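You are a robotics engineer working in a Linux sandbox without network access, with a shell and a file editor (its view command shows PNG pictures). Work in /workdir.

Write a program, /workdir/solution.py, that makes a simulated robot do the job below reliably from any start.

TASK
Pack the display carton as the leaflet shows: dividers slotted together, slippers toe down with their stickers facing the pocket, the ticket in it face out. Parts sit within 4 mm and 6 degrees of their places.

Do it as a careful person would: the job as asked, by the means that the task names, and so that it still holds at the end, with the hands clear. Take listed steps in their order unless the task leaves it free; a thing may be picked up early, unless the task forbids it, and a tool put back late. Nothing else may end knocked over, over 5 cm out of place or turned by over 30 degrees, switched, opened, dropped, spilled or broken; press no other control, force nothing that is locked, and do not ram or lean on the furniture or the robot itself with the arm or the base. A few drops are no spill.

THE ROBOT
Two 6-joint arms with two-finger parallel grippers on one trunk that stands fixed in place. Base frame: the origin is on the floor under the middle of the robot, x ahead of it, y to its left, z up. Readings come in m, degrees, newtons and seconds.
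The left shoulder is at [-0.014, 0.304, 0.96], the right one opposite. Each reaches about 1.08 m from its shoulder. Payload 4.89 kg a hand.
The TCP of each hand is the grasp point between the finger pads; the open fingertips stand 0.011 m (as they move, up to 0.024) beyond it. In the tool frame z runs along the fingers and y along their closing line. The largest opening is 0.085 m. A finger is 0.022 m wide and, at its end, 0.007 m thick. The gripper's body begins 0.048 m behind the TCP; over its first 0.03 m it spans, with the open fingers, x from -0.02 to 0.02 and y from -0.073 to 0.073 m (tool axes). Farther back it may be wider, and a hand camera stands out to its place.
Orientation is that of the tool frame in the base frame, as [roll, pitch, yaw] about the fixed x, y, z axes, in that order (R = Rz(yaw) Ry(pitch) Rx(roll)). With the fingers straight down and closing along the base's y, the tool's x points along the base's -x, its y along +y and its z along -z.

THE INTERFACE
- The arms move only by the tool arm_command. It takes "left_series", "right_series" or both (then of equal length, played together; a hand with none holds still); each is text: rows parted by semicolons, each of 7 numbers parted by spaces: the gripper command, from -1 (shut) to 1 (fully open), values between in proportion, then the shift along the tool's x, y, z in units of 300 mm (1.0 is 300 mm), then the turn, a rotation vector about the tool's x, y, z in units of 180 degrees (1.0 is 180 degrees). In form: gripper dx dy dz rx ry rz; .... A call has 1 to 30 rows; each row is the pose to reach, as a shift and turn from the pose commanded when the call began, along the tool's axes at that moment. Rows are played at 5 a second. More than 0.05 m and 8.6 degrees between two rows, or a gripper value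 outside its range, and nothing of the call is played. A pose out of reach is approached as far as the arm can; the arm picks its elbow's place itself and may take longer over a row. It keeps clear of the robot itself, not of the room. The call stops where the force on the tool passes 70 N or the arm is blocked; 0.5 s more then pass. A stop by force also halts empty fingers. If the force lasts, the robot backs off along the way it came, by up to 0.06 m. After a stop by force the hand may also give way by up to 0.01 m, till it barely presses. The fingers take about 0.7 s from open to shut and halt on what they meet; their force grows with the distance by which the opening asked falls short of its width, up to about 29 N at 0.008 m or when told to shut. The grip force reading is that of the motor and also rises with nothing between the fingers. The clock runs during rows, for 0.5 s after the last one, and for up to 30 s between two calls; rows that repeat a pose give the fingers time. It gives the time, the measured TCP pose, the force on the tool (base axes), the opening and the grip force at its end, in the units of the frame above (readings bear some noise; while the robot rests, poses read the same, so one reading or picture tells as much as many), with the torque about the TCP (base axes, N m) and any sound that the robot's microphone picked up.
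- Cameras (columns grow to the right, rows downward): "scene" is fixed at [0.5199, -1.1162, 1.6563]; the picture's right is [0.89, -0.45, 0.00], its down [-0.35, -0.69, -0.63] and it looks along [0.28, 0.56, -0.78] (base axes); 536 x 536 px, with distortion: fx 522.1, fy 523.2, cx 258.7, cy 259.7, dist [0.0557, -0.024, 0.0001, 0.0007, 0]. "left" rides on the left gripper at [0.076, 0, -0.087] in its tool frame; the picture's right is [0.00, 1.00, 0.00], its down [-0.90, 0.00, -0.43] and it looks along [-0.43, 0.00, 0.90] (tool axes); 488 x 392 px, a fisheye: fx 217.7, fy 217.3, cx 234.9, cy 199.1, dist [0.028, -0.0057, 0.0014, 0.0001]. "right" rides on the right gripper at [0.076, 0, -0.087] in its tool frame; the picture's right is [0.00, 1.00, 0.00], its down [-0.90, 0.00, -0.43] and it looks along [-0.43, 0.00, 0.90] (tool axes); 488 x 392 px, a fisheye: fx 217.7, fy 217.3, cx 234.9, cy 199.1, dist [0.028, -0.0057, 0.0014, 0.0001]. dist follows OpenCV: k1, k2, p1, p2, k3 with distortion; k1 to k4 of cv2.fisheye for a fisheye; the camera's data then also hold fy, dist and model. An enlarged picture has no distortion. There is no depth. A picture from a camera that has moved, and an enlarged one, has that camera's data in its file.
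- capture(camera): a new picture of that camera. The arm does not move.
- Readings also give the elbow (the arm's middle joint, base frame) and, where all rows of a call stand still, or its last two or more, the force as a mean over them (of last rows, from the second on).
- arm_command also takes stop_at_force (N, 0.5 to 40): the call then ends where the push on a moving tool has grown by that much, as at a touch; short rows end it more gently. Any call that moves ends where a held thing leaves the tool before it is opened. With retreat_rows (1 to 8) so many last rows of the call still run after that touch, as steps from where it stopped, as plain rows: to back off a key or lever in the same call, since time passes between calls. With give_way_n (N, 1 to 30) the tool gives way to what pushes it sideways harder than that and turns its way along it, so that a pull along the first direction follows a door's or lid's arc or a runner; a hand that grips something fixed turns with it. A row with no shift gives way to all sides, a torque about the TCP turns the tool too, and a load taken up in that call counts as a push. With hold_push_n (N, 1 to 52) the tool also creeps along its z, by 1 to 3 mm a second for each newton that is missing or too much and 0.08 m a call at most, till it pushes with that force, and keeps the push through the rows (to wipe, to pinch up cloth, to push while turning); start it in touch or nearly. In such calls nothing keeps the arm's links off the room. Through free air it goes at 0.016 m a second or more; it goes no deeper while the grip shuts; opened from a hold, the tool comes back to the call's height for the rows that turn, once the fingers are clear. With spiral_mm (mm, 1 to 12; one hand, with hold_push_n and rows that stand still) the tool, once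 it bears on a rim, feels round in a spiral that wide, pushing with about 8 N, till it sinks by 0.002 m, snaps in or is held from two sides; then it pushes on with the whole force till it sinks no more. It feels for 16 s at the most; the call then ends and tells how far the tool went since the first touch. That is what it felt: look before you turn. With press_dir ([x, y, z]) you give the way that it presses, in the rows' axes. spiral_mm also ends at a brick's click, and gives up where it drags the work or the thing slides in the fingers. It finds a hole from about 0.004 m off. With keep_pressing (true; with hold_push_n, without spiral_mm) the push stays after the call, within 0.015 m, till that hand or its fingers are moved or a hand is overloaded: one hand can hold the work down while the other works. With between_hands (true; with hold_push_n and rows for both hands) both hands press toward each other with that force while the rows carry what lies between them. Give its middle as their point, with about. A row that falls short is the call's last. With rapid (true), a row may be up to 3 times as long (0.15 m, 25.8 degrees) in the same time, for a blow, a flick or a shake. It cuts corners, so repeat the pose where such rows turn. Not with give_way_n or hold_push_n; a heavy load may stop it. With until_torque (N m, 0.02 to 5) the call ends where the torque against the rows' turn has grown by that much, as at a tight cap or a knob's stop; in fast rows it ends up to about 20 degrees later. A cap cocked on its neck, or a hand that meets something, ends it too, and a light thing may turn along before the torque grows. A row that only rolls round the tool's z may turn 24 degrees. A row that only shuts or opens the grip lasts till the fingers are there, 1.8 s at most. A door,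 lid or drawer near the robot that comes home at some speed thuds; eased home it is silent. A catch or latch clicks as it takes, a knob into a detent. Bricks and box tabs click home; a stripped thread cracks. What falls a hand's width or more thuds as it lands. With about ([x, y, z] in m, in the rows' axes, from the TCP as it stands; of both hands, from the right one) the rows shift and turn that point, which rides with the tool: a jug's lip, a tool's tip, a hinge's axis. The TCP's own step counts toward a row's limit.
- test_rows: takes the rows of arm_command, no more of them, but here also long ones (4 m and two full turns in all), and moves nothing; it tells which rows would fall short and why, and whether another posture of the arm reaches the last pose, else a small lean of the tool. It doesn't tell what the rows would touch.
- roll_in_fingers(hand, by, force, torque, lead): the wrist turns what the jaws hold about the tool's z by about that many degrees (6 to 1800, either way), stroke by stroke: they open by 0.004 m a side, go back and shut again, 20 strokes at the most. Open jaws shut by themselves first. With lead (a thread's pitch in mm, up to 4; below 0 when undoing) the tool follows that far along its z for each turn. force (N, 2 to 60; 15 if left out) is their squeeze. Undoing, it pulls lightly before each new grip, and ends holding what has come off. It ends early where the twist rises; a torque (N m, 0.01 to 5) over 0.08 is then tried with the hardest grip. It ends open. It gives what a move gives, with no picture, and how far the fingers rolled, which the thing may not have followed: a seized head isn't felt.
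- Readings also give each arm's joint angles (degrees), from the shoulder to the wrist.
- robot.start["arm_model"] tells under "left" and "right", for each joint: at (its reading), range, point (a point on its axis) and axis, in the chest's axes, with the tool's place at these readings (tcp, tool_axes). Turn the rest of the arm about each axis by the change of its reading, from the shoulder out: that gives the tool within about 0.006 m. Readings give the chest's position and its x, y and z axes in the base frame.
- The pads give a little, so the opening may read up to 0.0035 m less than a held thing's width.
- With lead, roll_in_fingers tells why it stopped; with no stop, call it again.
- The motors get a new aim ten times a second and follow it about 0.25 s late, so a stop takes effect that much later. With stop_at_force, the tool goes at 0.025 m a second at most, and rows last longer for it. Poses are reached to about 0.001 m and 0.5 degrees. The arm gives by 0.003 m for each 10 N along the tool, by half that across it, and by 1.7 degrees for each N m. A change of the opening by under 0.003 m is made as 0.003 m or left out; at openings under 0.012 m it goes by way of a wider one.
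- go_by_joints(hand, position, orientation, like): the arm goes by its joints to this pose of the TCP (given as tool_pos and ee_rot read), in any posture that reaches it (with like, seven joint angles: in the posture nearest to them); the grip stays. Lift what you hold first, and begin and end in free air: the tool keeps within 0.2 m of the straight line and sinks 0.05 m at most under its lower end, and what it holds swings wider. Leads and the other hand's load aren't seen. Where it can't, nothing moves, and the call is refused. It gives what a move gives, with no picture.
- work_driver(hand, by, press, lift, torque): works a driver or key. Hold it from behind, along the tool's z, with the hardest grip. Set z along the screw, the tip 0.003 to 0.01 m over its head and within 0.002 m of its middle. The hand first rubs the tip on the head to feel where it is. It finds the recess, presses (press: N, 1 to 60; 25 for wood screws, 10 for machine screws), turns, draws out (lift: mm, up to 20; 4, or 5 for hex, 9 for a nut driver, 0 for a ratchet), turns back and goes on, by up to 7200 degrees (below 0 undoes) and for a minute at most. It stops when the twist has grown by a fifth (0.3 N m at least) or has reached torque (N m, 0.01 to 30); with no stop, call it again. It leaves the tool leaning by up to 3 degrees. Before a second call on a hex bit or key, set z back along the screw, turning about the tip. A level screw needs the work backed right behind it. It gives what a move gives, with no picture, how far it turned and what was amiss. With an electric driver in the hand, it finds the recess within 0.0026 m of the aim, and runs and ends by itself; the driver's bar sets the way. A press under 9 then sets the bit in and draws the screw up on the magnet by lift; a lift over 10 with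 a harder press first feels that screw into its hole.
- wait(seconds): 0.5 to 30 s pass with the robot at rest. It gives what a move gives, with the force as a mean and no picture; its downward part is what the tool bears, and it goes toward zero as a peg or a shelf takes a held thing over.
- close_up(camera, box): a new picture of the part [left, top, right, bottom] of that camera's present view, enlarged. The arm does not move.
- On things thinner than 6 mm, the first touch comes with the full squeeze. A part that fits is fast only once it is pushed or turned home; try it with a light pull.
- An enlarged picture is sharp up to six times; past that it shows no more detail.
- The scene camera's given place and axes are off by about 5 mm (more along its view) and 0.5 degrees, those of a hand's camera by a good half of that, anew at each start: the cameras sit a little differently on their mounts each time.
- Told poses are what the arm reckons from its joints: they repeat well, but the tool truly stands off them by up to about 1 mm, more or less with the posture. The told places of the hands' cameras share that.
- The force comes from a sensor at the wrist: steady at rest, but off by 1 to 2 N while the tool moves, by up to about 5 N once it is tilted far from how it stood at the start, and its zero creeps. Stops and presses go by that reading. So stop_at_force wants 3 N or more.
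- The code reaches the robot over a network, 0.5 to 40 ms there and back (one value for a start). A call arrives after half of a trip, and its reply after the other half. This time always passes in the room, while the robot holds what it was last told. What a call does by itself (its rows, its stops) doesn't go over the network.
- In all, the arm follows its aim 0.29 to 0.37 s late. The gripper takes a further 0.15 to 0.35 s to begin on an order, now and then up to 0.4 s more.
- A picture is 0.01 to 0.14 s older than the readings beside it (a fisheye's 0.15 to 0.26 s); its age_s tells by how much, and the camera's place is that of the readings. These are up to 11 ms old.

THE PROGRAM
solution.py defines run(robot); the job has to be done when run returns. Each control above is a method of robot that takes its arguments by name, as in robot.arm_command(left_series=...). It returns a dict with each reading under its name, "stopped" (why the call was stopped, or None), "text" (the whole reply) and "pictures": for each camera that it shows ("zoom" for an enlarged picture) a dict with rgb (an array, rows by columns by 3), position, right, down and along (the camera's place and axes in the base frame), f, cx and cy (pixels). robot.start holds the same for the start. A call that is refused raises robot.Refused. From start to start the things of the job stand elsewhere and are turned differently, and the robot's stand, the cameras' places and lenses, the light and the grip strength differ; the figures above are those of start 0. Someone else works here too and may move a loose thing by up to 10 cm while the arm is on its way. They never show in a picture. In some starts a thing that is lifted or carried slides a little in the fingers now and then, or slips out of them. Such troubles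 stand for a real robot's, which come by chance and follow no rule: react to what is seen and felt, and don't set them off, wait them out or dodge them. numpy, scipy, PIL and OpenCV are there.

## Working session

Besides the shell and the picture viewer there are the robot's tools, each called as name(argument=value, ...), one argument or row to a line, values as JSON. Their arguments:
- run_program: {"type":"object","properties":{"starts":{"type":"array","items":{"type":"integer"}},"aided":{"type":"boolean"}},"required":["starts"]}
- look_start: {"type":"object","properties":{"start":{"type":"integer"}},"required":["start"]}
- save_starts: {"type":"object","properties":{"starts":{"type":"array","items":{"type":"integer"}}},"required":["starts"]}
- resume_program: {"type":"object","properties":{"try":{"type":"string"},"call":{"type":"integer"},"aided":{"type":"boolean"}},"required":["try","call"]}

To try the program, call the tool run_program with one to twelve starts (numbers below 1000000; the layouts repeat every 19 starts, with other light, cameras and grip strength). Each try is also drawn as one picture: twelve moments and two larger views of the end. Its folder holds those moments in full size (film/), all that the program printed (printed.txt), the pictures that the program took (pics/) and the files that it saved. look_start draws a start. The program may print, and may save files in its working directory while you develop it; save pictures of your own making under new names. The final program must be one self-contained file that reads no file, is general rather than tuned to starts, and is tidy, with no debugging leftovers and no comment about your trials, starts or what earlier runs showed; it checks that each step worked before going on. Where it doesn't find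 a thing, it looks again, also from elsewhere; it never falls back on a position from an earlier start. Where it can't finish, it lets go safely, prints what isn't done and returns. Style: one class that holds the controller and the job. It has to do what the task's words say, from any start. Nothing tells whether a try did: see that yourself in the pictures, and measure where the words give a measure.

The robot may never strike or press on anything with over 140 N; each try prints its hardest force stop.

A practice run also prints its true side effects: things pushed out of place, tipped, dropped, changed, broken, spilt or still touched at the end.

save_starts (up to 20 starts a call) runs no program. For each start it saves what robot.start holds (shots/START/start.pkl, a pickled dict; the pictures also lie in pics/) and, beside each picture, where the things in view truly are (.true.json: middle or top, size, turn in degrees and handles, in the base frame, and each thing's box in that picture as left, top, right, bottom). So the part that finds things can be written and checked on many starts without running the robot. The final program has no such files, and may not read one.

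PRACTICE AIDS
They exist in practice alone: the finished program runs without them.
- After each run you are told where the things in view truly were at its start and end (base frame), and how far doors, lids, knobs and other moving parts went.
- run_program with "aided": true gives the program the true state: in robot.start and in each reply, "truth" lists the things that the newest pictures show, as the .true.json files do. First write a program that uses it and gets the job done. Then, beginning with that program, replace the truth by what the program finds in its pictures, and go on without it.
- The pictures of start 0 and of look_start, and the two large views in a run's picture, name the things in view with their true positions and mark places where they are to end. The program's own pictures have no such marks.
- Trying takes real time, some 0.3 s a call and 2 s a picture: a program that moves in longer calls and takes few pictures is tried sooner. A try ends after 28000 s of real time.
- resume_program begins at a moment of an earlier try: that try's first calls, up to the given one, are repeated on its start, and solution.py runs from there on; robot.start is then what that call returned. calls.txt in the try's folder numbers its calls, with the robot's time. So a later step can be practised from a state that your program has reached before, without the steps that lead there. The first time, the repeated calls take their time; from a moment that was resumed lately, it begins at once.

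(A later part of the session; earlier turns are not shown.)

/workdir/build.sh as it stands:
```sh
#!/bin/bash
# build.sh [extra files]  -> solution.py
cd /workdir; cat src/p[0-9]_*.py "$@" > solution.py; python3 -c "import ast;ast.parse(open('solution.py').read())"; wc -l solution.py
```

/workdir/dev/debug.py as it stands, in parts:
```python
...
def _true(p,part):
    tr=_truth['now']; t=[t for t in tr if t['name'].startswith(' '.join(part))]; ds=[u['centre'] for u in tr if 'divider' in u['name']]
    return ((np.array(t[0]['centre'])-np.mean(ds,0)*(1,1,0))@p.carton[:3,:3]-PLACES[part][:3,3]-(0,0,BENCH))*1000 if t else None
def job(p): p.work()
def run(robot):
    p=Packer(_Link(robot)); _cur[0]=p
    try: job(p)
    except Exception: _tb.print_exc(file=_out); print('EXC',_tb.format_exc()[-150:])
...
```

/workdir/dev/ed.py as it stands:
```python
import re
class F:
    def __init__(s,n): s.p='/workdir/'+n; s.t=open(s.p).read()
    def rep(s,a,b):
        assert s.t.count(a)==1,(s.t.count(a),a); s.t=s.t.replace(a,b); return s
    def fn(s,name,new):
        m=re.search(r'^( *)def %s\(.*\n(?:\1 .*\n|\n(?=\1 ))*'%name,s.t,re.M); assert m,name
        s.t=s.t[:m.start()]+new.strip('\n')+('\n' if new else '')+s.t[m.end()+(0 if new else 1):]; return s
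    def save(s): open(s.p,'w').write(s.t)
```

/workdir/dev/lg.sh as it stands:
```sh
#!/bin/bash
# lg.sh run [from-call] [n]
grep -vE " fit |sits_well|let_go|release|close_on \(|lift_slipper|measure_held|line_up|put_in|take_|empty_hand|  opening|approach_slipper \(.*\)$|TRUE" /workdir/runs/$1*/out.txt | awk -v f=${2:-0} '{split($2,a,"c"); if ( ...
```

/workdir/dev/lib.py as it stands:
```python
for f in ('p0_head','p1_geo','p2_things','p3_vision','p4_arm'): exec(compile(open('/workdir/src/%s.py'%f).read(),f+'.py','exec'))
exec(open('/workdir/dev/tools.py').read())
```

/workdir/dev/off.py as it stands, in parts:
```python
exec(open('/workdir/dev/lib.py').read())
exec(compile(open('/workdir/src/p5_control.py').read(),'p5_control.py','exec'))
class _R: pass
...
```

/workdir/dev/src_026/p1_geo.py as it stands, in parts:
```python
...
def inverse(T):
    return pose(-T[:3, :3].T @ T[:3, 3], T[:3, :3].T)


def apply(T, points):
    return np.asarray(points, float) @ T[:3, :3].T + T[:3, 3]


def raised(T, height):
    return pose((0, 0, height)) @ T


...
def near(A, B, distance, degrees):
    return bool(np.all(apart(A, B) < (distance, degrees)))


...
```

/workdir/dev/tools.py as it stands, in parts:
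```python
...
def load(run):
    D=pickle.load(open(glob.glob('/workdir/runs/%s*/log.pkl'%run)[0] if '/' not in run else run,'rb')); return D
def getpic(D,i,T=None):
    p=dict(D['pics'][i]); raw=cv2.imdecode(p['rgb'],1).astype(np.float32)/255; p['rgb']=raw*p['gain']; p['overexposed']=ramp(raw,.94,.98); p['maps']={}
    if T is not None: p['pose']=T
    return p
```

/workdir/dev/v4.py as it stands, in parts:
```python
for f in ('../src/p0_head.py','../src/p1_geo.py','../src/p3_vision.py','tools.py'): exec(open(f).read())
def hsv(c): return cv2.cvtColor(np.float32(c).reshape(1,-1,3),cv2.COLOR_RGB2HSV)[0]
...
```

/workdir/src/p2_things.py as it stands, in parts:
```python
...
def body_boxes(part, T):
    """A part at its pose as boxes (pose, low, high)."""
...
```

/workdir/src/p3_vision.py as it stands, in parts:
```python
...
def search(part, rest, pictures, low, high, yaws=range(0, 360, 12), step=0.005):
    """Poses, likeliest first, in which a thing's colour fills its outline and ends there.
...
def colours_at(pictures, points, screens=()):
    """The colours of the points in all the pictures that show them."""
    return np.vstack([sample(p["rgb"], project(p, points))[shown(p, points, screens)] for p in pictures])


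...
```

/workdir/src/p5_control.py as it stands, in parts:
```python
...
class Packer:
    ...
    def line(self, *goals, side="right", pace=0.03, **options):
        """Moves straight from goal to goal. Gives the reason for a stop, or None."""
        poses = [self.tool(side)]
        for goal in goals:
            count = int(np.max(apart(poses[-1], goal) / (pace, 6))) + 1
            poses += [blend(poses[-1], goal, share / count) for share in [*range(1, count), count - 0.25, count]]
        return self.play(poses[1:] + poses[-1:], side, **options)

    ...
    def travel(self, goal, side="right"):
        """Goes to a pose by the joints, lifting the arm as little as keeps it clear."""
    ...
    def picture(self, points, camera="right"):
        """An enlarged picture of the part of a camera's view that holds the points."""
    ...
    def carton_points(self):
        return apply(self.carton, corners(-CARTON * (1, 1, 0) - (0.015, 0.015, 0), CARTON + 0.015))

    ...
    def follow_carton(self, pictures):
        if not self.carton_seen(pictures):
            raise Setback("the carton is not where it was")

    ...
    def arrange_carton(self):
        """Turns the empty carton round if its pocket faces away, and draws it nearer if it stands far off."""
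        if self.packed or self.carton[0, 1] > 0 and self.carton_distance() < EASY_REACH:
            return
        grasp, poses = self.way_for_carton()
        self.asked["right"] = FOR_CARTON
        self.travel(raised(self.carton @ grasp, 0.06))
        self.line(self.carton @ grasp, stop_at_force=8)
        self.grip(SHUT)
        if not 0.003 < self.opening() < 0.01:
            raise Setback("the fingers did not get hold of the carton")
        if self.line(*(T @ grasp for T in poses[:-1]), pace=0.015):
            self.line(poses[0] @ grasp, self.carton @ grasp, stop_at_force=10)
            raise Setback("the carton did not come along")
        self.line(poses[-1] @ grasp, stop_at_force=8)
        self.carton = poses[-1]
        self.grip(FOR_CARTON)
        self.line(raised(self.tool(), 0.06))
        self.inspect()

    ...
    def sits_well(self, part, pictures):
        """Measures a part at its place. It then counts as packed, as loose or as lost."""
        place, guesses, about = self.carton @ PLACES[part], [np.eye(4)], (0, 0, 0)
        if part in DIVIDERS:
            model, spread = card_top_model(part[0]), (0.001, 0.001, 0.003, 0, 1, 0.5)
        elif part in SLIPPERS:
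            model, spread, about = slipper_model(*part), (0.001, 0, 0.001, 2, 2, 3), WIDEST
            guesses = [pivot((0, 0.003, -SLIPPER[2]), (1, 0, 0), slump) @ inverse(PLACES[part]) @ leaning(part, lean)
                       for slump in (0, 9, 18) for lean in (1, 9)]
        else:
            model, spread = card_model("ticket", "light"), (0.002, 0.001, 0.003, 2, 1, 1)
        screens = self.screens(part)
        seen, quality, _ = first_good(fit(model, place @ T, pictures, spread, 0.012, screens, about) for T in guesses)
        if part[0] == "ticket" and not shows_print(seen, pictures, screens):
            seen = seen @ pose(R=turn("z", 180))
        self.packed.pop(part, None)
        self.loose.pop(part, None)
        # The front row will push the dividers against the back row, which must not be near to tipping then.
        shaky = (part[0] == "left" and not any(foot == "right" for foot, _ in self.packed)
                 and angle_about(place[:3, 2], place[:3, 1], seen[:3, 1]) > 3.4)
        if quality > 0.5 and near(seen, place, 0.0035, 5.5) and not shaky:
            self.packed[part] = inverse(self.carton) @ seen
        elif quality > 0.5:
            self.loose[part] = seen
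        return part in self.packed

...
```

```bash
cd /workdir; cat > dev/t1.py <<'E'
exec(open('/workdir/dev/lib.py').read())
import re
for d in sorted(glob.glob('/workdir/runs/02[2-9]*')+glob.glob('/workdir/runs/03*')):
    L=open(d+'/out.txt').read().split('\n')
    ids=[int(re.search(r'fit (\d+)',L[i+1])[1]) for i,l in enumerate(L) if "sits_well ('ticket'" in l and ' fit ' in L[i+1]]
    if not ids: continue
    D=load(d+'/log.pkl'); out=[]
    for k in ids[:3]:
        f=D['fits'][k]; pics=[getpic(D,i,T) for i,T in f['pics']]; T=f['result'][0]; screens=f['args'][2]
        face = [(x, -CARDS["ticket"][1], z) for x in np.linspace(-0.04, 0.04, 40) for z in np.linspace(0.012, 0.03, 8)]
        c = colours_at(pics, apply(T, face), [*screens, *body_boxes(("ticket", "card"), T)]); red,green,blue=c.T
        out.append('f%d q%.2f n%d red %.2f pale %.2f'%(k,f['result'][1],len(red),np.mean(red>1.4*np.maximum(green,blue)),np.mean(blue>0.7*red)))
    print(d[-11:],' | '.join(out))
E
python3 dev/t1.py 2>&1 | grep -v Warn | tail -40
```

```text
/025_start7 f335 q0.99 n320 red 0.40 pale 0.59 | f345 q0.98 n680 red 0.46 pale 0.53
026_start10 f459 q0.99 n320 red 0.46 pale 0.52 | f479 q0.99 n728 red 0.50 pale 0.50
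026_start12 f271 q0.99 n320 red 0.47 pale 0.50 | f286 q1.00 n672 red 0.46 pale 0.51
026_start14 f556 q0.97 n640 red 0.27 pale 0.73 | f585 q1.00 n696 red 0.50 pale 0.48
026_start15 f242 q0.98 n320 red 0.47 pale 0.52 | f252 q0.99 n684 red 0.46 pale 0.51
026_start16 f392 q0.99 n320 red 0.52 pale 0.47 | f422 q0.99 n712 red 0.51 pale 0.49
026_start17 f379 q0.96 n320 red 0.44 pale 0.53
027_start13 f259 q0.97 n320 red 0.49 pale 0.49 | f283 q0.96 n767 red 0.49 pale 0.50
027_start18 f260 q0.99 n320 red 0.38 pale 0.62 | f288 q0.97 n632 red 0.43 pale 0.56
028_start18 f26 q0.96 n638 red 0.43 pale 0.57 | f47 q0.97 n632 red 0.44 pale 0.55 | f85 q0.97 n640 red 0.47 pale 0.53
029_start18 f26 q0.96 n638 red 0.43 pale 0.56 | f52 q0.96 n632 red 0.44 pale 0.54 | f98 q0.97 n640 red 0.43 pale 0.56
030_start14 f289 q0.96 n640 red 0.27 pale 0.73 | f319 q1.00 n690 red 0.50 pale 0.48
/030_start8 f287 q0.99 n320 red 0.49 pale 0.50 | f297 q0.99 n640 red 0.47 pale 0.52
Traceback (most recent call last):
  File "/workdir/dev/t1.py", line 4, in <module>
    L=open(d+'/out.txt').read().split('\n')
      ~~~~^^^^^^^^^^^^^^
FileNotFoundError: [Errno 2] No such file or directory: '/workdir/runs/031_start5/out.txt'
```

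```bash
cd /workdir; sed -i "s#glob.glob('/workdir/runs/02\[2-9\]\*')+glob.glob('/workdir/runs/03\*')#glob.glob('/workdir/runs/03[3-5]*')#" dev/t1.py; python3 dev/t1.py 2>&1 | grep -v Warn | tail -40
```

```text
033_start24 f297 q0.97 n640 red 0.23 pale 0.76 | f312 q0.99 n632 red 0.47 pale 0.49
033_start38 f322 q0.96 n320 red 0.40 pale 0.59 | f342 q0.98 n847 red 0.50 pale 0.48 | f364 q0.98 n843 red 0.50 pale 0.49
033_start39 f332 q0.97 n640 red 0.20 pale 0.79 | f352 q0.99 n736 red 0.50 pale 0.49
033_start40 f315 q0.97 n320 red 0.51 pale 0.47 | f340 q0.99 n652 red 0.49 pale 0.49
033_start41 f275 q0.94 n320 red 0.46 pale 0.51 | f285 q0.98 n680 red 0.46 pale 0.51
035_start30 f275 q0.52 n704 red 1.00 pale 0.00 | f301 q0.55 n696 red 1.00 pale 0.00
```

```bash
cd /workdir; grep -l "left the" runs/0[1-3]*/out.txt | while read f; do echo "== $f"; grep -B3 "left the" $f | grep -v " fit " | sed -E 's/ +/ /g' | cut -c1-120 | awk '/STOP/{print p" || "$0} {p=$0}' ; done 2>/dev/null | cut -c1-220 | tail -60
```

```text
== runs/014_start2/out.txt
 256 c152 close_on ('left', 'blue') 0.018 0.048 ||  260 c154 STOP row 1 (right hand): the held thing left the tool; the comma [-2.9, 0.1, 2.9] 0.0349
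== runs/016_start2/out.txt
 346 c175 MOVED right pink toddler slipper [0.935, -0.152, 0.805] -41.0 -> [0.969, -0.21, 0.766] -14.0 0 [0.74, 0.792] t ||  346 c175 STOP row 12 (right hand): the held thing left the tool; the comm [-2.3, 0.4, 1.6] 0.01
== runs/021_start3/out.txt
 149 c78 MOVED left green toddler slipper [0.719, -0.052, 0.805] -57.0 -> [0.727, -0.051, 0.766] -56.0 0 [0.74, 0.792] t ||  149 c78 STOP row 4 (right hand): the held thing left the tool; the comma [3.1, -0.4, -1.1] 0.0
== runs/021_start6/out.txt
 177 c89 close_on ('left', 'blue') 0.018 0.048 ||  181 c91 STOP row 1 (right hand): the held thing left the tool; the comma [-2.0, 0.9, 0.3] 0.0317
 259 c130 close_on ('left', 'yellow') 0.018 0.048 ||  263 c132 STOP row 1 (right hand): the held thing left the tool; the comma [-0.2, -1.5, 0.0] 0.0317
 387 c197 close_on ('right', 'blue') 0.018 0.048 ||  391 c199 STOP row 1 (right hand): the held thing left the tool; the comma [-1.2, 1.5, -0.5] 0.03
== runs/021_start7/out.txt
 619 c315 MOVED right green toddler slipper [1.062, -0.788, 0.766] -159.0 -> [1.089, -0.778, 0.776] -145.0 28 [0.732, 0. ||  619 c315 STOP row 1 (right hand): the held thing left the tool; the comma [-1.2, -0.9, 4.0] 0.0
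== runs/021_start9/out.txt
 141 c73 close_on ('left', 'green') 0.004 0.066 ||  144 c75 STOP row 1 (right hand): the held thing left the tool; the comma [-0.8, 0.0, 2.5] 0.0413
== runs/025_start7/out.txt
 540 c278 MOVED right green toddler slipper [1.082, -0.791, 0.769] -145.0 -> [1.086, -0.795, 0.766] -139.0 1 [0.739, 0.7 ||  540 c278 STOP row 4 (right hand): the held thing left the tool; the comma [-1.4, -0.5, 1.9] 0.0
== runs/026_start10/out.txt
 268 c136 release 0.058 ||  273 c139 STOP row 1 (right hand): the held thing left the tool; the comma [-0.6, -1.5, 3.3] 0.0451
 482 c246 MOVED right pink toddler slipper [0.918, -0.207, 0.767] -83.0 -> [0.921, -0.207, 0.81] -72.0 54 [0.731, 0.889] ||  482 c246 STOP row 5 (right hand): the held thing left the tool; the comma [1.4, -0.6, 3.0] 0.01
 673 c344 MOVED right green toddler slipper [0.933, -0.779, 0.805] -38.0 -> [0.951, -0.756, 0.766] -27.0 0 [0.74, 0.792] ||  673 c344 STOP row 7 (right hand): the held thing left the tool; the comma [0.9, 0.3, 3.1] 0.0
== runs/026_start16/out.txt
 247 c135 MOVED left blue toddler slipper [0.912, -0.657, 0.804] -83.0 -> [0.935, -0.662, 0.766] -83.0 0 [0.74, 0.792] t ||  247 c135 STOP row 6 (right hand): the held thing left the tool; the comma [0.7, -0.9, 0.9] 0.01
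 645 c368 MOVED right green toddler slipper [0.968, -0.773, 0.805] -92.0 -> [0.973, -0.747, 0.766] -73.0 0 [0.74, 0.792] ||  645 c368 STOP row 7 (right hand): the held thing left the tool; the comma [-1.0, -0.1, 0.2] 0.0
== runs/026_start18/out.txt
 55 c20 close_on ('long', 'divider') 0.001 0.006 ||  60 c23 STOP row 5 (right hand): the held thing left the tool; the comma [0.9, -0.3, -0.5] 0.0
 211 c107 close_on ('left', 'green') 0.018 0.048 ||  215 c109 STOP row 1 (right hand): the held thing left the tool; the comma [1.0, 0.8, 2.1] 0.0348
 547 c302 close_on ('left', 'pink') 0.018 0.048 ||  549 c304 STOP row 1 (right hand): the held thing left the tool; the comma [-0.8, -0.5, 0.4] 0.0376
 976 c567 close_on ('right', 'pink') 0.018 0.048 ||  978 c569 STOP row 1 (right hand): the held thing left the tool; the comma [1.0, 0.2, -0.8] 0.0316
 1152 c672 close_on ('left', 'green') 0.018 0.048 ||  1155 c674 STOP row 1 (right hand): the held thing left the tool; the comma [1.6, -1.5, 0.5] 0.0344
== runs/027_start18/out.txt
 451 c226 close_on ('right', 'blue') 0.004 0.066 ||  455 c228 STOP row 1 (right hand): the held thing left the tool; the comma [0.8, 0.8, -0.1] 0.0472
== runs/028_start18/out.txt
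 656 c43 close_on ('right', 'pink') (0.018, 0.048) 0.006 ||  658 c45 STOP row 1 (right hand): the held thing left the tool; the comma [-0.1, -0.6, 0.7] 0.0324
 748 c98 MOVED left yellow toddler slipper [0.928, -0.337, 0.82] 89.0 -> [0.929, -0.331, 0.82] 89.0 90 [0.741, 0.899] to ||  748 c98 STOP row 1 (right hand): the held thing left the tool; the comma [-0.5, -1.2, 0.5] 0.02
== runs/030_start30/out.txt
 163 c81 close_on ('left', 'green') (0.004, 0.066) 0.04 ||  167 c83 STOP row 1 (right hand): the held thing left the tool; the comma [-0.1, 1.0, 2.8] 0.0405
== runs/033_start24/out.txt
 337 c156 close_on ('left', 'yellow') (0.018, 0.048) 0.04 ||  341 c158 STOP row 1 (right hand): the held thing left the tool; the comma [1.3, 0.2, -0.8] 0.0331
 384 c182 MOVED right yellow toddler slipper [0.713, -0.702, 0.805] -80.0 -> [0.739, -0.714, 0.766] -78.0 0 [0.74, 0.792 ||  384 c182 STOP row 7 (right hand): the held thing left the tool; the comma [1.2, -1.5, -0.1] 0.0
== runs/033_start38/out.txt
 91 c45 close_on ('short', 'divider 1') (0.001, 0.006) 0.105 ||  96 c48 STOP row 5 (right hand): the held thing left the tool; the comma [-0.8, 0.1, 0.2] 0.0
 156 c82 MOVED short divider [0.693, -0.393, 0.786] -90.0 -> [0.693, -0.384, 0.786] -90.0 0 [0.748, 0.824] tool [0.69, - ||  156 c82 STOP row 7 (right hand): the held thing left the tool; the comma [-0.4, -0.4, 0.1] 0.0
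 418 c216 close_on ('right', 'yellow') (0.018, 0.048) 0.04 ||  422 c218 STOP row 1 (right hand): the held thing left the tool; the comma [-1.4, -0.6, 0.5] 0.0296
 490 c247 close_on ('right', 'pink') (0.018, 0.048) 0.04 ||  494 c249 STOP row 1 (right hand): the held thing left the tool; the comma [0.4, -0.9, 2.1] 0.0345
== runs/033_start39/out.txt
 302 c151 MOVED left yellow toddler slipper [1.042, -0.14, 0.772] -153.0 -> [1.04, -0.135, 0.813] -147.0 58 [0.73, 0.896 ||  302 c151 STOP row 5 (right hand): the held thing left the tool; the comma [0.4, -1.0, 2.6] 0.01
== runs/033_start41/out.txt
 302 c155 close_on ('left', 'yellow') (0.018, 0.048) 0.04 ||  306 c157 STOP row 1 (right hand): the held thing left the tool; the comma [-0.2, -0.2, 0.7] 0.0319
```

```bash
cd /workdir; cp -r src dev/src_035; cd dev; cat > e.py <<'E'
from ed import F
f=F('src/p5_control.py')
f.rep('''        if quality > 0.5 and near(seen, place, 0.0035, 5.5) and not shaky:
            self.packed[part] = inverse(self.carton) @ seen
        elif quality > 0.5:
''','''        there = quality > (0.75 if part[0] == "ticket" else 0.5)
        if there and near(seen, place, 0.0035, 5.5) and not shaky:
            self.packed[part] = inverse(self.carton) @ seen
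        elif there:
''')
f.save()
f=F('src/p3_vision.py')
f.rep('''else None



def shows_print''','''else None


def shows_print''').save()
E
python3 e.py; cd ..; ./build.sh dev/debug.py; python3 -c "import ast;ast.parse(open('solution.py').read())"; awk 'length>120{print FILENAME": "FNR": "length}' src/*.py
```

```text
1586 solution.py
src/p5_control.py: 265: 121
src/p5_control.py: 545: 125
src/p5_control.py: 627: 121
src/p5_control.py: 630: 121
```

run_program(
  starts=[49],
  aided=true,
)

```text
start 49: the program ran to its end; ended at 646 s after 314 calls; force stops 0; side effects: none; picture: runs/036_start49/film.png
truly, at the start (base frame, m): display carton middle [0.949, -0.376, 0.782], turned -94.0 degrees; long divider middle [0.788, -0.42, 0.786], turned -90.0 degrees; size ticket middle [0.698, -0.497, 0.789], turned -90.0 degrees; short divider middle [0.743, -0.343, 0.786], turned -90.0 degrees; short divider middle [0.743, -0.497, 0.786], turned -90.0 degrees; short divider middle [0.698, -0.343, 0.786], turned -90.0 degrees; left yellow toddler slipper middle [0.965, -0.006, 0.766], turned 38.0 degrees; right yellow toddler slipper middle [0.77, -0.648, 0.766], turned -98.0 degrees; left pink toddler slipper middle [0.749, -0.79, 0.766], turned -111.0 degrees; right pink toddler slipper middle [0.933, -0.148, 0.766], turned 76.0 degrees; left blue toddler slipper middle [0.949, -0.602, 0.766], turned -111.0 degrees; right blue toddler slipper middle [0.741, -0.147, 0.766], turned -88.0 degrees; left green toddler slipper middle [0.785, 0.002, 0.766], turned 48.0 degrees; right green toddler slipper middle [0.896, -0.79, 0.766], turned -4.0 degrees; hinge pin middle [0.729, 0.16, 0.757], turned -90.0 degrees; cartridge fuse middle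 [0.725, 0.234, 0.759], turned -90.0 degrees
truly, at the end (base frame, m): display carton middle [0.888, -0.353, 0.782], turned -92.0 degrees; long divider middle [0.892, -0.353, 0.782], turned -92.0 degrees; size ticket middle [0.825, -0.349, 0.801], turned -92.0 degrees; short divider middle [0.893, -0.352, 0.782], turned -2.0 degrees; short divider middle [0.895, -0.283, 0.782], turned -2.0 degrees; short divider middle [0.89, -0.421, 0.782], turned -2.0 degrees; left yellow toddler slipper middle [0.924, -0.25, 0.82], turned 89.0 degrees; right yellow toddler slipper middle [0.866, -0.247, 0.82], turned 88.0 degrees; left pink toddler slipper middle [0.92, -0.319, 0.82], turned 88.0 degrees; right pink toddler slipper middle [0.863, -0.315, 0.82], turned 88.0 degrees; left blue toddler slipper middle [0.919, -0.388, 0.82], turned 88.0 degrees; right blue toddler slipper middle [0.86, -0.384, 0.82], turned 88.0 degrees; left green toddler slipper middle [0.916, -0.459, 0.82], turned 88.0 degrees; right green toddler slipper middle [0.858, -0.453, 0.82], turned 88.0 degrees
The carton is packed.
```

```bash
cd /workdir; dev/lg.sh 036 0 24; python3 dev/sum.py 036 -p
```

```text
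 0 c0 set_up
 4 c2 survey
 14 c8 find_carton
 28 c14 calibrate right (0.005, 0.005, 0, 0, 0, 2) 0.008 (0.003, 0.003, 0.003, 0.3, 0.3, 0.3)
 28 c14 find_cards
 37 c19 calibrate scene (0, 0, 0, 0, 0, 0) 0.035 (0.006, 0.006, 0.006, 0.5, 0.5, 0.5)
 37 c19 find_slippers
 37 c19 cpu find_slippers 15
 37 c19 cpu set_up 23
 37 c19 arrange_carton
 37 c19 way_for_carton
 37 c20 MOVED display carton [0.949, -0.376, 0.782] -94.0 -> [0.888, -0.351, 0.782] -92.0 0 [0.74, 0.825]
 61 c22 SETBACK in arrange_carton the fingers did not get hold of the carton
 61 c22 recover ld
 64 c24 survey
 74 c30 find_carton
 80 c32 inspect ld
 82 c36 find_cards
 93 c40 find_slippers
 93 c40 cpu recover 8
 93 c40 arrange_carton
 93 c40 pack_part ld
 111 c51 touch row 5 (right hand): the force on the tool changed by as muc [-0.7, 0.2, 0.5] 0.0028

== 036_start49 641 c313 empty_hand
   c22 arrange_carton the fingers did not get hold of the carton
   placed Ld 0.2/0 Sd 0.7/0 Sd 0.5/0 Sd 0.7/0 Lg 2.0/2 Lb 0.5/4 Lp 1.8/4 Ly 1.6/4 Ry 2.0/1 Rp 2.3/1 Rb 2.6/1 Rg 1.8/2 Tc 1.2/0
   true Lg 2.7 Lb 1.2 Lp 2.9 Ly 1.6 Ry 1.8 Rp 2.5 Rb 2.7 Rg 2.2
calibrate median 0.86 0.78@49:29 0.94@49:44
carton_seen median 0.94 0.13@49:158 0.79@49:253 0.82@49:201 0.86@49:266 0.91@49:220
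sits_well median 0.97 0.21@49:175 0.81@49:295 0.83@49:282 0.84@49:279 0.84@49:280
see_again median 0.98 0.85@49:193 0.92@49:192 0.93@49:198 0.95@49:196 0.95@49:197
measure_held median 0.85 0.21@49:262 0.22@49:264 0.27@49:263 0.32@49:259 0.32@49:261
first placements 8 mean [ 1.6 -0.6  0.   0.1 -1.9  0. ] sd [0.7 0.6 0.  0.2 0.2 1. ] x [0.6 0.7 0.9 1.5 2.1 2.4 2.7]
```

```bash
cd /workdir/dev; cat > e.py <<'E'
from ed import F
f=F('src/p5_control.py')
f.rep('''        self.travel(raised(self.carton @ grasp, 0.06))
        self.line(self.carton @ grasp, stop_at_force=8)
''','''        self.travel(raised(self.carton @ grasp, 0.06))
        self.follow_carton([self.picture(self.carton_points(), "scene")])
        self.line(self.carton @ grasp, stop_at_force=8)
''')
f.save()
E
python3 e.py; cd ..; ./build.sh dev/debug.py
```

```text
1587 solution.py
```

run_program(
  starts=[42,43,44,45,46,47,48,50,51,52],
  aided=true,
)

```text
start 42: the program ran to its end; ended at 658 s after 333 calls; force stops 0; side effects: none; picture: runs/037_start42/film.png
truly, at the start (base frame, m): display carton middle [0.885, -0.406, 0.782], turned -70.0 degrees; long divider middle [0.738, -0.42, 0.786], turned -90.0 degrees; size ticket middle [0.648, -0.497, 0.789], turned -90.0 degrees; short divider middle [0.693, -0.343, 0.786], turned -90.0 degrees; short divider middle [0.693, -0.497, 0.786], turned -90.0 degrees; short divider middle [0.648, -0.343, 0.786], turned -90.0 degrees; left yellow toddler slipper middle [0.898, -0.059, 0.766], turned -104.0 degrees; right yellow toddler slipper middle [0.715, -0.665, 0.766], turned -97.0 degrees; left pink toddler slipper middle [0.712, -0.781, 0.766], turned -98.0 degrees; right pink toddler slipper middle [0.903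, -0.181, 0.766], turned -102.0 degrees; left blue toddler slipper middle [0.908, -0.623, 0.766], turned -94.0 degrees; right blue toddler slipper middle [0.707, -0.196, 0.766], turned -87.0 degrees; left green toddler slipper middle [0.725, -0.064, 0.766], turned 88.0 degrees; right green toddler slipper middle [0.928, -0.758, 0.766], turned 86.0 degrees; hinge pin middle [0.679, 0.16, 0.757], turned -90.0 degrees; cartridge fuse middle [0.675, 0.234, 0.759], turned -90.0 degrees
truly, at the end (base frame, m): display carton middle [0.887, -0.405, 0.782], turned -70.0 degrees; long divider middle [0.89, -0.404, 0.782], turned -70.0 degrees; size ticket middle [0.828, -0.426, 0.801], turned -70.0 degrees; short divider middle [0.89, -0.403, 0.782], turned 20.0 degrees; short divider middle [0.867, -0.338, 0.782], turned 20.0 degrees; short divider middle [0.915, -0.468, 0.782], turned 20.0 degrees; left yellow toddler slipper middle [0.881, -0.296, 0.82], turned 110.0 degrees; right yellow toddler slipper middle [0.826, -0.315, 0.82], turned 109.0 degrees; left pink toddler slipper middle [0.905, -0.361, 0.82], turned 110.0 degrees; right pink toddler slipper middle [0.849, -0.379, 0.82], turned 110.0 degrees; left blue toddler slipper middle [0.929, -0.427, 0.82], turned 110.0 degrees; right blue toddler slipper middle [0.874, -0.444, 0.82], turned 110.0 degrees; left green toddler slipper middle [0.952, -0.493, 0.82], turned 110.0 degrees; right green toddler slipper middle [0.897, -0.511, 0.82], turned 110.0 degrees; insulating bar middle [0.74, 0.49, 0.765], turned -90.0 degrees
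The carton is packed.

start 43: the program ran to its end; ended at 302 s after 154 calls; force stops 0; side effects: none; picture: runs/037_start43/film.png
truly, at the start (base frame, m): display carton middle [0.897, -0.443, 0.782], turned 88.0 degrees; long divider middle [0.738, -0.47, 0.786], turned -90.0 degrees; size ticket middle [0.648, -0.547, 0.789], turned -90.0 degrees; short divider middle [0.693, -0.393, 0.786], turned -90.0 degrees; short divider middle [0.693, -0.547, 0.786], turned -90.0 degrees; short divider middle [0.648, -0.393, 0.786], turned -90.0 degrees; left yellow toddler slipper middle [0.987, -0.103, 0.766], turned 94.0 degrees; right yellow toddler slipper middle [0.711, -0.703, 0.766], turned -80.0 degrees; left pink toddler slipper middle [0.679, -0.852, 0.766], turned -70.0 degrees; right pink toddler slipper middle [0.889, -0.224, 0.766], turned -88.0 degrees; left blue toddler slipper middle [0.894, -0.677, 0.766], turned -94.0 degrees; right blue toddler slipper middle [0.692, -0.254, 0.766], turned -99.0 degrees; left green toddler slipper middle [0.676, -0.11, 0.766], turned 28.0 degrees; right green toddler slipper middle [0.99, -0.807, 0.766], turned 82.0 degrees; hinge pin middle [0.679, 0.11, 0.757], turned -90.0 degrees; cartridge fuse middle [0.675, 0.184, 0.759], turned -90.0 degrees
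truly, at the end (base frame, m): display carton middle [0.891, -0.441, 0.782], turned -92.0 degrees; long divider middle [0.895, -0.44, 0.782], turned -92.0 degrees; size ticket middle [0.648, -0.547, 0.789], turned -90.0 degrees; short divider middle [0.895, -0.441, 0.782], turned -2.0 degrees; short divider middle [0.897, -0.372, 0.782], turned -2.0 degrees; short divider middle [0.716, -0.392, 0.765], turned -74.0 degrees; left yellow toddler slipper middle [0.987, -0.103, 0.766], turned 94.0 degrees; right yellow toddler slipper middle [0.711, -0.703, 0.766], turned -80.0 degrees; left pink toddler slipper middle [0.679, -0.852, 0.766], turned -70.0 degrees; right pink toddler slipper middle [0.889, -0.224, 0.766], turned -88.0 degrees; left blue toddler slipper middle [0.894, -0.677, 0.766], turned -94.0 degrees; right blue toddler slipper middle [0.692, -0.254, 0.766], turned -99.0 degrees; left green toddler slipper middle [0.676, -0.11, 0.766], turned 28.0 degrees; right green toddler slipper middle [0.99, -0.807, 0.766], turned 82.0 degrees; insulating bar middle [0.74, 0.44, 0.765], turned -90.0 degrees
Not packed: short divider 3 (it is not found), left green, left blue, left pink, left yellow, right yellow, right pink, right blue, right green, ticket card

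start 44: the program ran to its end; ended at 719 s after 371 calls; force stops 0; side effects: none; picture: runs/037_start44/film.png
truly, at the start (base frame, m): display carton middle [0.908, -0.442, 0.782], turned -85.0 degrees; long divider middle [0.738, -0.42, 0.786], turned -90.0 degrees; size ticket middle [0.648, -0.497, 0.789], turned -90.0 degrees; short divider middle [0.693, -0.343, 0.786], turned -90.0 degrees; short divider middle [0.693, -0.497, 0.786], turned -90.0 degrees; short divider middle [0.648, -0.343, 0.786], turned -90.0 degrees; left yellow toddler slipper middle [0.977, -0.03, 0.766], turned -166.0 degrees; right yellow toddler slipper middle [0.672, -0.635, 0.766], turned -90.0 degrees; left pink toddler slipper middle [0.652, -0.774, 0.766], turned 179.0 degrees; right pink toddler slipper middle [0.906, -0.188, 0.766], turned -89.0 degrees; left blue toddler slipper middle [0.782, -0.787, 0.766], turned -67.0 degrees; right blue toddler slipper middle [0.722, -0.197, 0.766], turned -90.0 degrees; left green toddler slipper middle [0.697, -0.055, 0.766], turned -141.0 degrees; right green toddler slipper middle [0.991, -0.718, 0.766], turned -106.0 degrees; hinge pin middle [0.679, 0.16, 0.757], turned -90.0 degrees; cartridge fuse middle [0.675, 0.234, 0.759], turned -90.0 degrees
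truly, at the end (base frame, m): display carton middle [0.909, -0.442, 0.782], turned -85.0 degrees; long divider middle [0.913, -0.442, 0.782], turned -85.0 degrees; size ticket middle [0.737, -0.491, 0.765], turned -89.0 degrees; short divider middle [0.912, -0.441, 0.782], turned 5.0 degrees; short divider middle [0.907, -0.372, 0.782], turned 5.0 degrees; short divider middle [0.919, -0.51, 0.782], turned 5.0 degrees; left yellow toddler slipper middle [0.933, -0.337, 0.82], turned 95.0 degrees; right yellow toddler slipper middle [0.873, -0.339, 0.82], turned 95.0 degrees; left pink toddler slipper middle [0.937, -0.404, 0.82], turned 95.0 degrees; right pink toddler slipper middle [0.879, -0.408, 0.82], turned 95.0 degrees; left blue toddler slipper middle [0.944, -0.472, 0.82], turned 95.0 degrees; right blue toddler slipper middle [0.886, -0.477, 0.82], turned 95.0 degrees; left green toddler slipper middle [0.951, -0.544, 0.82], turned 96.0 degrees; right green toddler slipper middle [0.893, -0.545, 0.82], turned 95.0 degrees; insulating bar middle [0.74, 0.49, 0.765], turned -90.0 degrees
Not packed: ticket card (it is not found)

start 45: the program ran to its end; ended at 681 s after 344 calls; force stops 0; side effects: none; picture: runs/037_start45/film.png
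truly, at the start (base frame, m): display carton middle [0.905, -0.43, 0.782], turned -95.0 degrees; long divider middle [0.738, -0.42, 0.786], turned -90.0 degrees; size ticket middle [0.648, -0.497, 0.789], turned -90.0 degrees; short divider middle [0.693, -0.343, 0.786], turned -90.0 degrees; short divider middle [0.693, -0.497, 0.786], turned -90.0 degrees; short divider middle [0.648, -0.343, 0.786], turned -90.0 degrees; left yellow toddler slipper middle [0.966, -0.099, 0.766], turned 94.0 degrees; right yellow toddler slipper middle [0.71, -0.636, 0.766], turned -90.0 degrees; left pink toddler slipper middle [0.741, -0.779, 0.766], turned 56.0 degrees; right pink toddler slipper middle [0.91, -0.223, 0.766], turned -99.0 degrees; left blue toddler slipper middle [0.883, -0.642, 0.766], turned -85.0 degrees; right blue toddler slipper middle [0.716, -0.154, 0.766], turned -116.0 degrees; left green toddler slipper middle [0.728, 0.009, 0.766], turned 163.0 degrees; right green toddler slipper middle [1.062, -0.788, 0.766], turned -159.0 degrees; hinge pin middle [0.68, 0.16, 0.757], turned -90.0 degrees; cartridge fuse middle [0.675, 0.234, 0.759], turned -90.0 degrees
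truly, at the end (base frame, m): display carton middle [0.906, -0.429, 0.782], turned -95.0 degrees; long divider middle [0.91, -0.43, 0.782], turned -95.0 degrees; size ticket middle [0.844, -0.424, 0.801], turned -96.0 degrees; short divider middle [0.91, -0.43, 0.782], turned -6.0 degrees; short divider middle [0.916, -0.361, 0.782], turned -6.0 degrees; short divider middle [0.903, -0.498, 0.782], turned -6.0 degrees; left yellow toddler slipper middle [0.947, -0.331, 0.82], turned 84.0 degrees; right yellow toddler slipper middle [0.892, -0.323, 0.82], turned 84.0 degrees; left pink toddler slipper middle [0.94, -0.4, 0.82], turned 85.0 degrees; right pink toddler slipper middle [0.883, -0.391, 0.82], turned 84.0 degrees; left blue toddler slipper middle [0.934, -0.469, 0.819], turned 84.0 degrees; right blue toddler slipper middle [0.876, -0.46, 0.82], turned 84.0 degrees; left green toddler slipper middle [0.928, -0.537, 0.82], turned 85.0 degrees; right green toddler slipper middle [0.871, -0.528, 0.82], turned 84.0 degrees; insulating bar middle [0.74, 0.49, 0.765], turned -90.0 degrees
The carton is packed.

start 46: the program ran to its end; ended at 543 s after 274 calls; force stops 0; side effects: none; picture: runs/037_start46/film.png
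truly, at the start (base frame, m): display carton middle [0.935, -0.472, 0.782], turned -93.0 degrees; long divider middle [0.788, -0.47, 0.786], turned -90.0 degrees; size ticket middle [0.698, -0.547, 0.789], turned -90.0 degrees; short divider middle [0.743, -0.393, 0.786], turned -90.0 degrees; short divider middle [0.743, -0.547, 0.786], turned -90.0 degrees; short divider middle [0.698, -0.393, 0.786], turned -90.0 degrees; left yellow toddler slipper middle [0.988, -0.096, 0.766], turned 179.0 degrees; right yellow toddler slipper middle [0.709, -0.728, 0.766], turned 7.0 degrees; left pink toddler slipper middle [0.772, -0.872, 0.766], turned -79.0 degrees; right pink toddler slipper middle [0.941, -0.238, 0.766], turned -101.0 degrees; left blue toddler slipper middle [0.945, -0.73, 0.766], turned -109.0 degrees; right blue toddler slipper middle [0.745, -0.244, 0.766], turned -102.0 degrees; left green toddler slipper middle [0.751, -0.084, 0.766], turned -6.0 degrees; right green toddler slipper middle [0.807, -0.713, 0.766], turned -3.0 degrees; hinge pin middle [0.729, 0.11, 0.757], turned -90.0 degrees; cartridge fuse middle [0.725, 0.184, 0.759], turned -90.0 degrees
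truly, at the end (base frame, m): display carton middle [0.937, -0.472, 0.782], turned -93.0 degrees; long divider middle [0.941, -0.472, 0.782], turned -93.0 degrees; size ticket middle [0.875, -0.469, 0.801], turned -93.0 degrees; short divider middle [0.941, -0.471, 0.782], turned -3.0 degrees; short divider middle [0.944, -0.403, 0.782], turned -3.0 degrees; short divider middle [0.938, -0.54, 0.782], turned -3.0 degrees; left yellow toddler slipper middle [0.972, -0.371, 0.82], turned 87.0 degrees; right yellow toddler slipper middle [0.915, -0.366, 0.82], turned 87.0 degrees; left pink toddler slipper middle [0.971, -0.439, 0.82], turned 87.0 degrees; right pink toddler slipper middle [0.912, -0.434, 0.82], turned 87.0 degrees; left blue toddler slipper middle [0.968, -0.507, 0.82], turned 87.0 degrees; right blue toddler slipper middle [0.91, -0.503, 0.82], turned 87.0 degrees; left green toddler slipper middle [0.964, -0.578, 0.82], turned 88.0 degrees; right green toddler slipper middle [0.907, -0.572, 0.82], turned 87.0 degrees
The carton is packed.

start 47: the program ran to its end; ended at 528 s after 275 calls; force stops 0; side effects: none; picture: runs/037_start47/film.png
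truly, at the start (base frame, m): display carton middle [0.878, -0.474, 0.782], turned -83.0 degrees; long divider middle [0.738, -0.47, 0.786], turned -90.0 degrees; size ticket middle [0.648, -0.547, 0.789], turned -90.0 degrees; short divider middle [0.693, -0.393, 0.786], turned -90.0 degrees; short divider middle [0.693, -0.547, 0.786], turned -90.0 degrees; short divider middle [0.648, -0.393, 0.786], turned -90.0 degrees; left yellow toddler slipper middle [0.969, -0.103, 0.766], turned -34.0 degrees; right yellow toddler slipper middle [0.722, -0.702, 0.766], turned -97.0 degrees; left pink toddler slipper middle [0.73, -0.834, 0.766], turned -86.0 degrees; right pink toddler slipper middle [0.884, -0.249, 0.766], turned 89.0 degrees; left blue toddler slipper middle [0.911, -0.689, 0.766], turned -92.0 degrees; right blue toddler slipper middle [0.693, -0.197, 0.766], turned -68.0 degrees; left green toddler slipper middle [0.746, -0.069, 0.766], turned 69.0 degrees; right green toddler slipper middle [0.967, -0.826, 0.766], turned -141.0 degrees; hinge pin middle [0.68, 0.11, 0.757], turned -90.0 degrees; cartridge fuse middle [0.675, 0.184, 0.759], turned -90.0 degrees
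truly, at the end (base frame, m): display carton middle [0.879, -0.473, 0.782], turned -82.0 degrees; long divider middle [0.883, -0.473, 0.782], turned -82.0 degrees; size ticket middle [0.817, -0.482, 0.801], turned -82.0 degrees; short divider middle [0.883, -0.473, 0.782], turned 7.0 degrees; short divider middle [0.873, -0.404, 0.782], turned 7.0 degrees; short divider middle [0.892, -0.541, 0.782], turned 7.0 degrees; left yellow toddler slipper middle [0.898, -0.369, 0.819], turned 97.0 degrees; right yellow toddler slipper middle [0.84, -0.372, 0.82], turned 97.0 degrees; left pink toddler slipper middle [0.907, -0.437, 0.82], turned 98.0 degrees; right pink toddler slipper middle [0.849, -0.442, 0.82], turned 97.0 degrees; left blue toddler slipper middle [0.916, -0.506, 0.819], turned 97.0 degrees; right blue toddler slipper middle [0.859, -0.509, 0.82], turned 97.0 degrees; left green toddler slipper middle [0.923, -0.574, 0.819], turned 98.0 degrees; right green toddler slipper middle [0.867, -0.578, 0.82], turned 97.0 degrees; insulating bar middle [0.74, 0.44, 0.765], turned -90.0 degrees
The carton is packed.

start 48: the program ran to its end; ended at 689 s after 351 calls; force stops 1, the hardest at 70 N; side effects: none; picture: runs/037_start48/film.png
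truly, at the start (base frame, m): display carton middle [0.876, -0.428, 0.782], turned -82.0 degrees; long divider middle [0.738, -0.42, 0.786], turned -90.0 degrees; size ticket middle [0.648, -0.497, 0.789], turned -90.0 degrees; short divider middle [0.693, -0.343, 0.786], turned -90.0 degrees; short divider middle [0.693, -0.497, 0.786], turned -90.0 degrees; short divider middle [0.648, -0.343, 0.786], turned -90.0 degrees; left yellow toddler slipper middle [0.985, -0.04, 0.766], turned -142.0 degrees; right yellow toddler slipper middle [0.684, -0.654, 0.766], turned -84.0 degrees; left pink toddler slipper middle [0.741, -0.789, 0.766], turned -178.0 degrees; right pink toddler slipper middle [0.918, -0.207, 0.766], turned -83.0 degrees; left blue toddler slipper middle [0.896, -0.639, 0.766], turned -88.0 degrees; right blue toddler slipper middle [0.701, -0.209, 0.766], turned -98.0 degrees; left green toddler slipper middle [0.808, -0.069, 0.766], turned 128.0 degrees; right green toddler slipper middle [1.006, -0.782, 0.766], turned -16.0 degrees; hinge pin middle [0.679, 0.16, 0.757], turned -90.0 degrees; timer knob middle [0.77, 0.12, 0.749], turned -90.0 degrees
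truly, at the end (base frame, m): display carton middle [0.876, -0.428, 0.782], turned -82.0 degrees; long divider middle [0.881, -0.427, 0.782], turned -82.0 degrees; size ticket middle [0.815, -0.437, 0.801], turned -82.0 degrees; short divider middle [0.881, -0.427, 0.782], turned 8.0 degrees; short divider middle [0.87, -0.358, 0.782], turned 8.0 degrees; short divider middle [0.89, -0.495, 0.782], turned 8.0 degrees; left yellow toddler slipper middle [0.892, -0.32, 0.82], turned 98.0 degrees; right yellow toddler slipper middle [0.836, -0.327, 0.82], turned 97.0 degrees; left pink toddler slipper middle [0.903, -0.39, 0.82], turned 98.0 degrees; right pink toddler slipper middle [0.847, -0.395, 0.82], turned 97.0 degrees; left blue toddler slipper middle [0.913, -0.458, 0.82], turned 98.0 degrees; right blue toddler slipper middle [0.857, -0.465, 0.82], turned 98.0 degrees; left green toddler slipper middle [0.923, -0.528, 0.82], turned 98.0 degrees; right green toddler slipper middle [0.866, -0.532, 0.82], turned 98.0 degrees; insulating bar middle [0.74, 0.49, 0.765], turned -90.0 degrees
The carton is packed.

start 50: the program ran to its end; ended at 623 s after 315 calls; force stops 0; side effects: none; picture: runs/037_start50/film.png
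truly, at the start (base frame, m): display carton middle [0.913, -0.453, 0.782], turned -88.0 degrees; long divider middle [0.738, -0.47, 0.786], turned -90.0 degrees; size ticket middle [0.648, -0.547, 0.789], turned -90.0 degrees; short divider middle [0.693, -0.393, 0.786], turned -90.0 degrees; short divider middle [0.693, -0.547, 0.786], turned -90.0 degrees; short divider middle [0.648, -0.393, 0.786], turned -90.0 degrees; left yellow toddler slipper middle [0.933, -0.046, 0.766], turned 27.0 degrees; right yellow toddler slipper middle [0.712, -0.698, 0.766], turned -82.0 degrees; left pink toddler slipper middle [0.681, -0.828, 0.766], turned 48.0 degrees; right pink toddler slipper middle [0.898, -0.257, 0.766], turned 88.0 degrees; left blue toddler slipper middle [0.903, -0.678, 0.766], turned -64.0 degrees; right blue toddler slipper middle [0.691, -0.262, 0.766], turned 78.0 degrees; left green toddler slipper middle [0.786, -0.116, 0.766], turned -22.0 degrees; right green toddler slipper middle [0.903, -0.865, 0.766], turned -20.0 degrees; hinge pin middle [0.679, 0.11, 0.757], turned -90.0 degrees; cartridge fuse middle [0.675, 0.184, 0.759], turned -90.0 degrees
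truly, at the end (base frame, m): display carton middle [0.913, -0.451, 0.782], turned -88.0 degrees; long divider middle [0.917, -0.451, 0.782], turned -88.0 degrees; size ticket middle [0.85, -0.452, 0.801], turned -88.0 degrees; short divider middle [0.917, -0.451, 0.782], turned 1.0 degrees; short divider middle [0.915, -0.382, 0.782], turned 1.0 degrees; short divider middle [0.919, -0.52, 0.782], turned 1.0 degrees; left yellow toddler slipper middle [0.941, -0.348, 0.82], turned 92.0 degrees; right yellow toddler slipper middle [0.886, -0.347, 0.82], turned 92.0 degrees; left pink toddler slipper middle [0.944, -0.417, 0.82], turned 92.0 degrees; right pink toddler slipper middle [0.886, -0.416, 0.82], turned 92.0 degrees; left blue toddler slipper middle [0.947, -0.487, 0.819], turned 92.0 degrees; right blue toddler slipper middle [0.889, -0.485, 0.82], turned 91.0 degrees; left green toddler slipper middle [0.949, -0.555, 0.82], turned 92.0 degrees; right green toddler slipper middle [0.89, -0.554, 0.82], turned 91.0 degrees; insulating bar middle [0.74, 0.44, 0.765], turned -90.0 degrees
The carton is packed.

start 51: the program ran to its end; ended at 605 s after 288 calls; force stops 0; side effects: none; picture: runs/037_start51/film.png
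truly, at the start (base frame, m): display carton middle [0.878, -0.404, 0.782], turned -103.0 degrees; long divider middle [0.738, -0.42, 0.786], turned -90.0 degrees; size ticket middle [0.648, -0.497, 0.789], turned -90.0 degrees; short divider middle [0.693, -0.343, 0.786], turned -90.0 degrees; short divider middle [0.693, -0.497, 0.786], turned -90.0 degrees; short divider middle [0.648, -0.343, 0.786], turned -90.0 degrees; left yellow toddler slipper middle [1.053, -0.093, 0.766], turned 102.0 degrees; right yellow toddler slipper middle [0.697, -0.628, 0.766], turned -87.0 degrees; left pink toddler slipper middle [0.69, -0.738, 0.766], turned -84.0 degrees; right pink toddler slipper middle [0.901, -0.191, 0.766], turned -91.0 degrees; left blue toddler slipper middle [0.886, -0.628, 0.766], turned -99.0 degrees; right blue toddler slipper middle [0.726, -0.187, 0.766], turned -86.0 degrees; left green toddler slipper middle [0.766, -0.101, 0.766], turned 92.0 degrees; right green toddler slipper middle [0.92, -0.762, 0.766], turned -68.0 degrees; hinge pin middle [0.679, 0.16, 0.757], turned -90.0 degrees; cartridge fuse middle [0.675, 0.234, 0.759], turned -90.0 degrees
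truly, at the end (base frame, m): display carton middle [0.879, -0.403, 0.782], turned -103.0 degrees; long divider middle [0.883, -0.404, 0.782], turned -103.0 degrees; size ticket middle [0.819, -0.389, 0.801], turned -103.0 degrees; short divider middle [0.883, -0.404, 0.782], turned -14.0 degrees; short divider middle [0.899, -0.337, 0.782], turned -14.0 degrees; short divider middle [0.868, -0.471, 0.782], turned -13.0 degrees; left yellow toddler slipper middle [0.934, -0.311, 0.82], turned 77.0 degrees; right yellow toddler slipper middle [0.877, -0.295, 0.82], turned 76.0 degrees; left pink toddler slipper middle [0.917, -0.38, 0.819], turned 76.0 degrees; right pink toddler slipper middle [0.863, -0.362, 0.82], turned 76.0 degrees; left blue toddler slipper middle [0.902, -0.445, 0.82], turned 77.0 degrees; right blue toddler slipper middle [0.847, -0.429, 0.82], turned 76.0 degrees; left green toddler slipper middle [0.886, -0.513, 0.82], turned 77.0 degrees; right green toddler slipper middle [0.832, -0.496, 0.82], turned 76.0 degrees; insulating bar middle [0.74, 0.49, 0.765], turned -90.0 degrees
The carton is packed.

start 52: the program ran to its end; ended at 587 s after 296 calls; force stops 0; side effects: none; picture: runs/037_start52/film.png
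truly, at the start (base frame, m): display carton middle [0.883, -0.429, 0.782], turned -83.0 degrees; long divider middle [0.738, -0.42, 0.786], turned -90.0 degrees; size ticket middle [0.648, -0.497, 0.789], turned -90.0 degrees; short divider middle [0.693, -0.343, 0.786], turned -90.0 degrees; short divider middle [0.693, -0.497, 0.786], turned -90.0 degrees; short divider middle [0.648, -0.343, 0.786], turned -90.0 degrees; left yellow toddler slipper middle [0.859, -0.022, 0.766], turned 12.0 degrees; right yellow toddler slipper middle [0.645, -0.654, 0.766], turned -115.0 degrees; left pink toddler slipper middle [0.703, -0.788, 0.766], turned 68.0 degrees; right pink toddler slipper middle [0.883, -0.214, 0.766], turned -86.0 degrees; left blue toddler slipper middle [0.854, -0.644, 0.766], turned -93.0 degrees; right blue toddler slipper middle [0.697, -0.201, 0.766], turned -90.0 degrees; left green toddler slipper middle [0.681, -0.051, 0.766], turned -175.0 degrees; right green toddler slipper middle [0.935, -0.769, 0.766], turned -117.0 degrees; hinge pin middle [0.679, 0.16, 0.757], turned -90.0 degrees; cartridge fuse middle [0.675, 0.234, 0.759], turned -90.0 degrees
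truly, at the end (base frame, m): display carton middle [0.883, -0.428, 0.782], turned -83.0 degrees; long divider middle [0.887, -0.427, 0.782], turned -83.0 degrees; size ticket middle [0.821, -0.434, 0.801], turned -83.0 degrees; short divider middle [0.887, -0.427, 0.782], turned 6.0 degrees; short divider middle [0.879, -0.358, 0.782], turned 6.0 degrees; short divider middle [0.895, -0.495, 0.782], turned 7.0 degrees; left yellow toddler slipper middle [0.903, -0.323, 0.82], turned 96.0 degrees; right yellow toddler slipper middle [0.846, -0.326, 0.82], turned 96.0 degrees; left pink toddler slipper middle [0.912, -0.391, 0.82], turned 96.0 degrees; right pink toddler slipper middle [0.853, -0.395, 0.82], turned 96.0 degrees; left blue toddler slipper middle [0.92, -0.457, 0.82], turned 97.0 degrees; right blue toddler slipper middle [0.862, -0.463, 0.82], turned 96.0 degrees; left green toddler slipper middle [0.926, -0.529, 0.82], turned 97.0 degrees; right green toddler slipper middle [0.869, -0.531, 0.82], turned 96.0 degrees; insulating bar middle [0.74, 0.49, 0.765], turned -90.0 degrees
The carton is packed.
```

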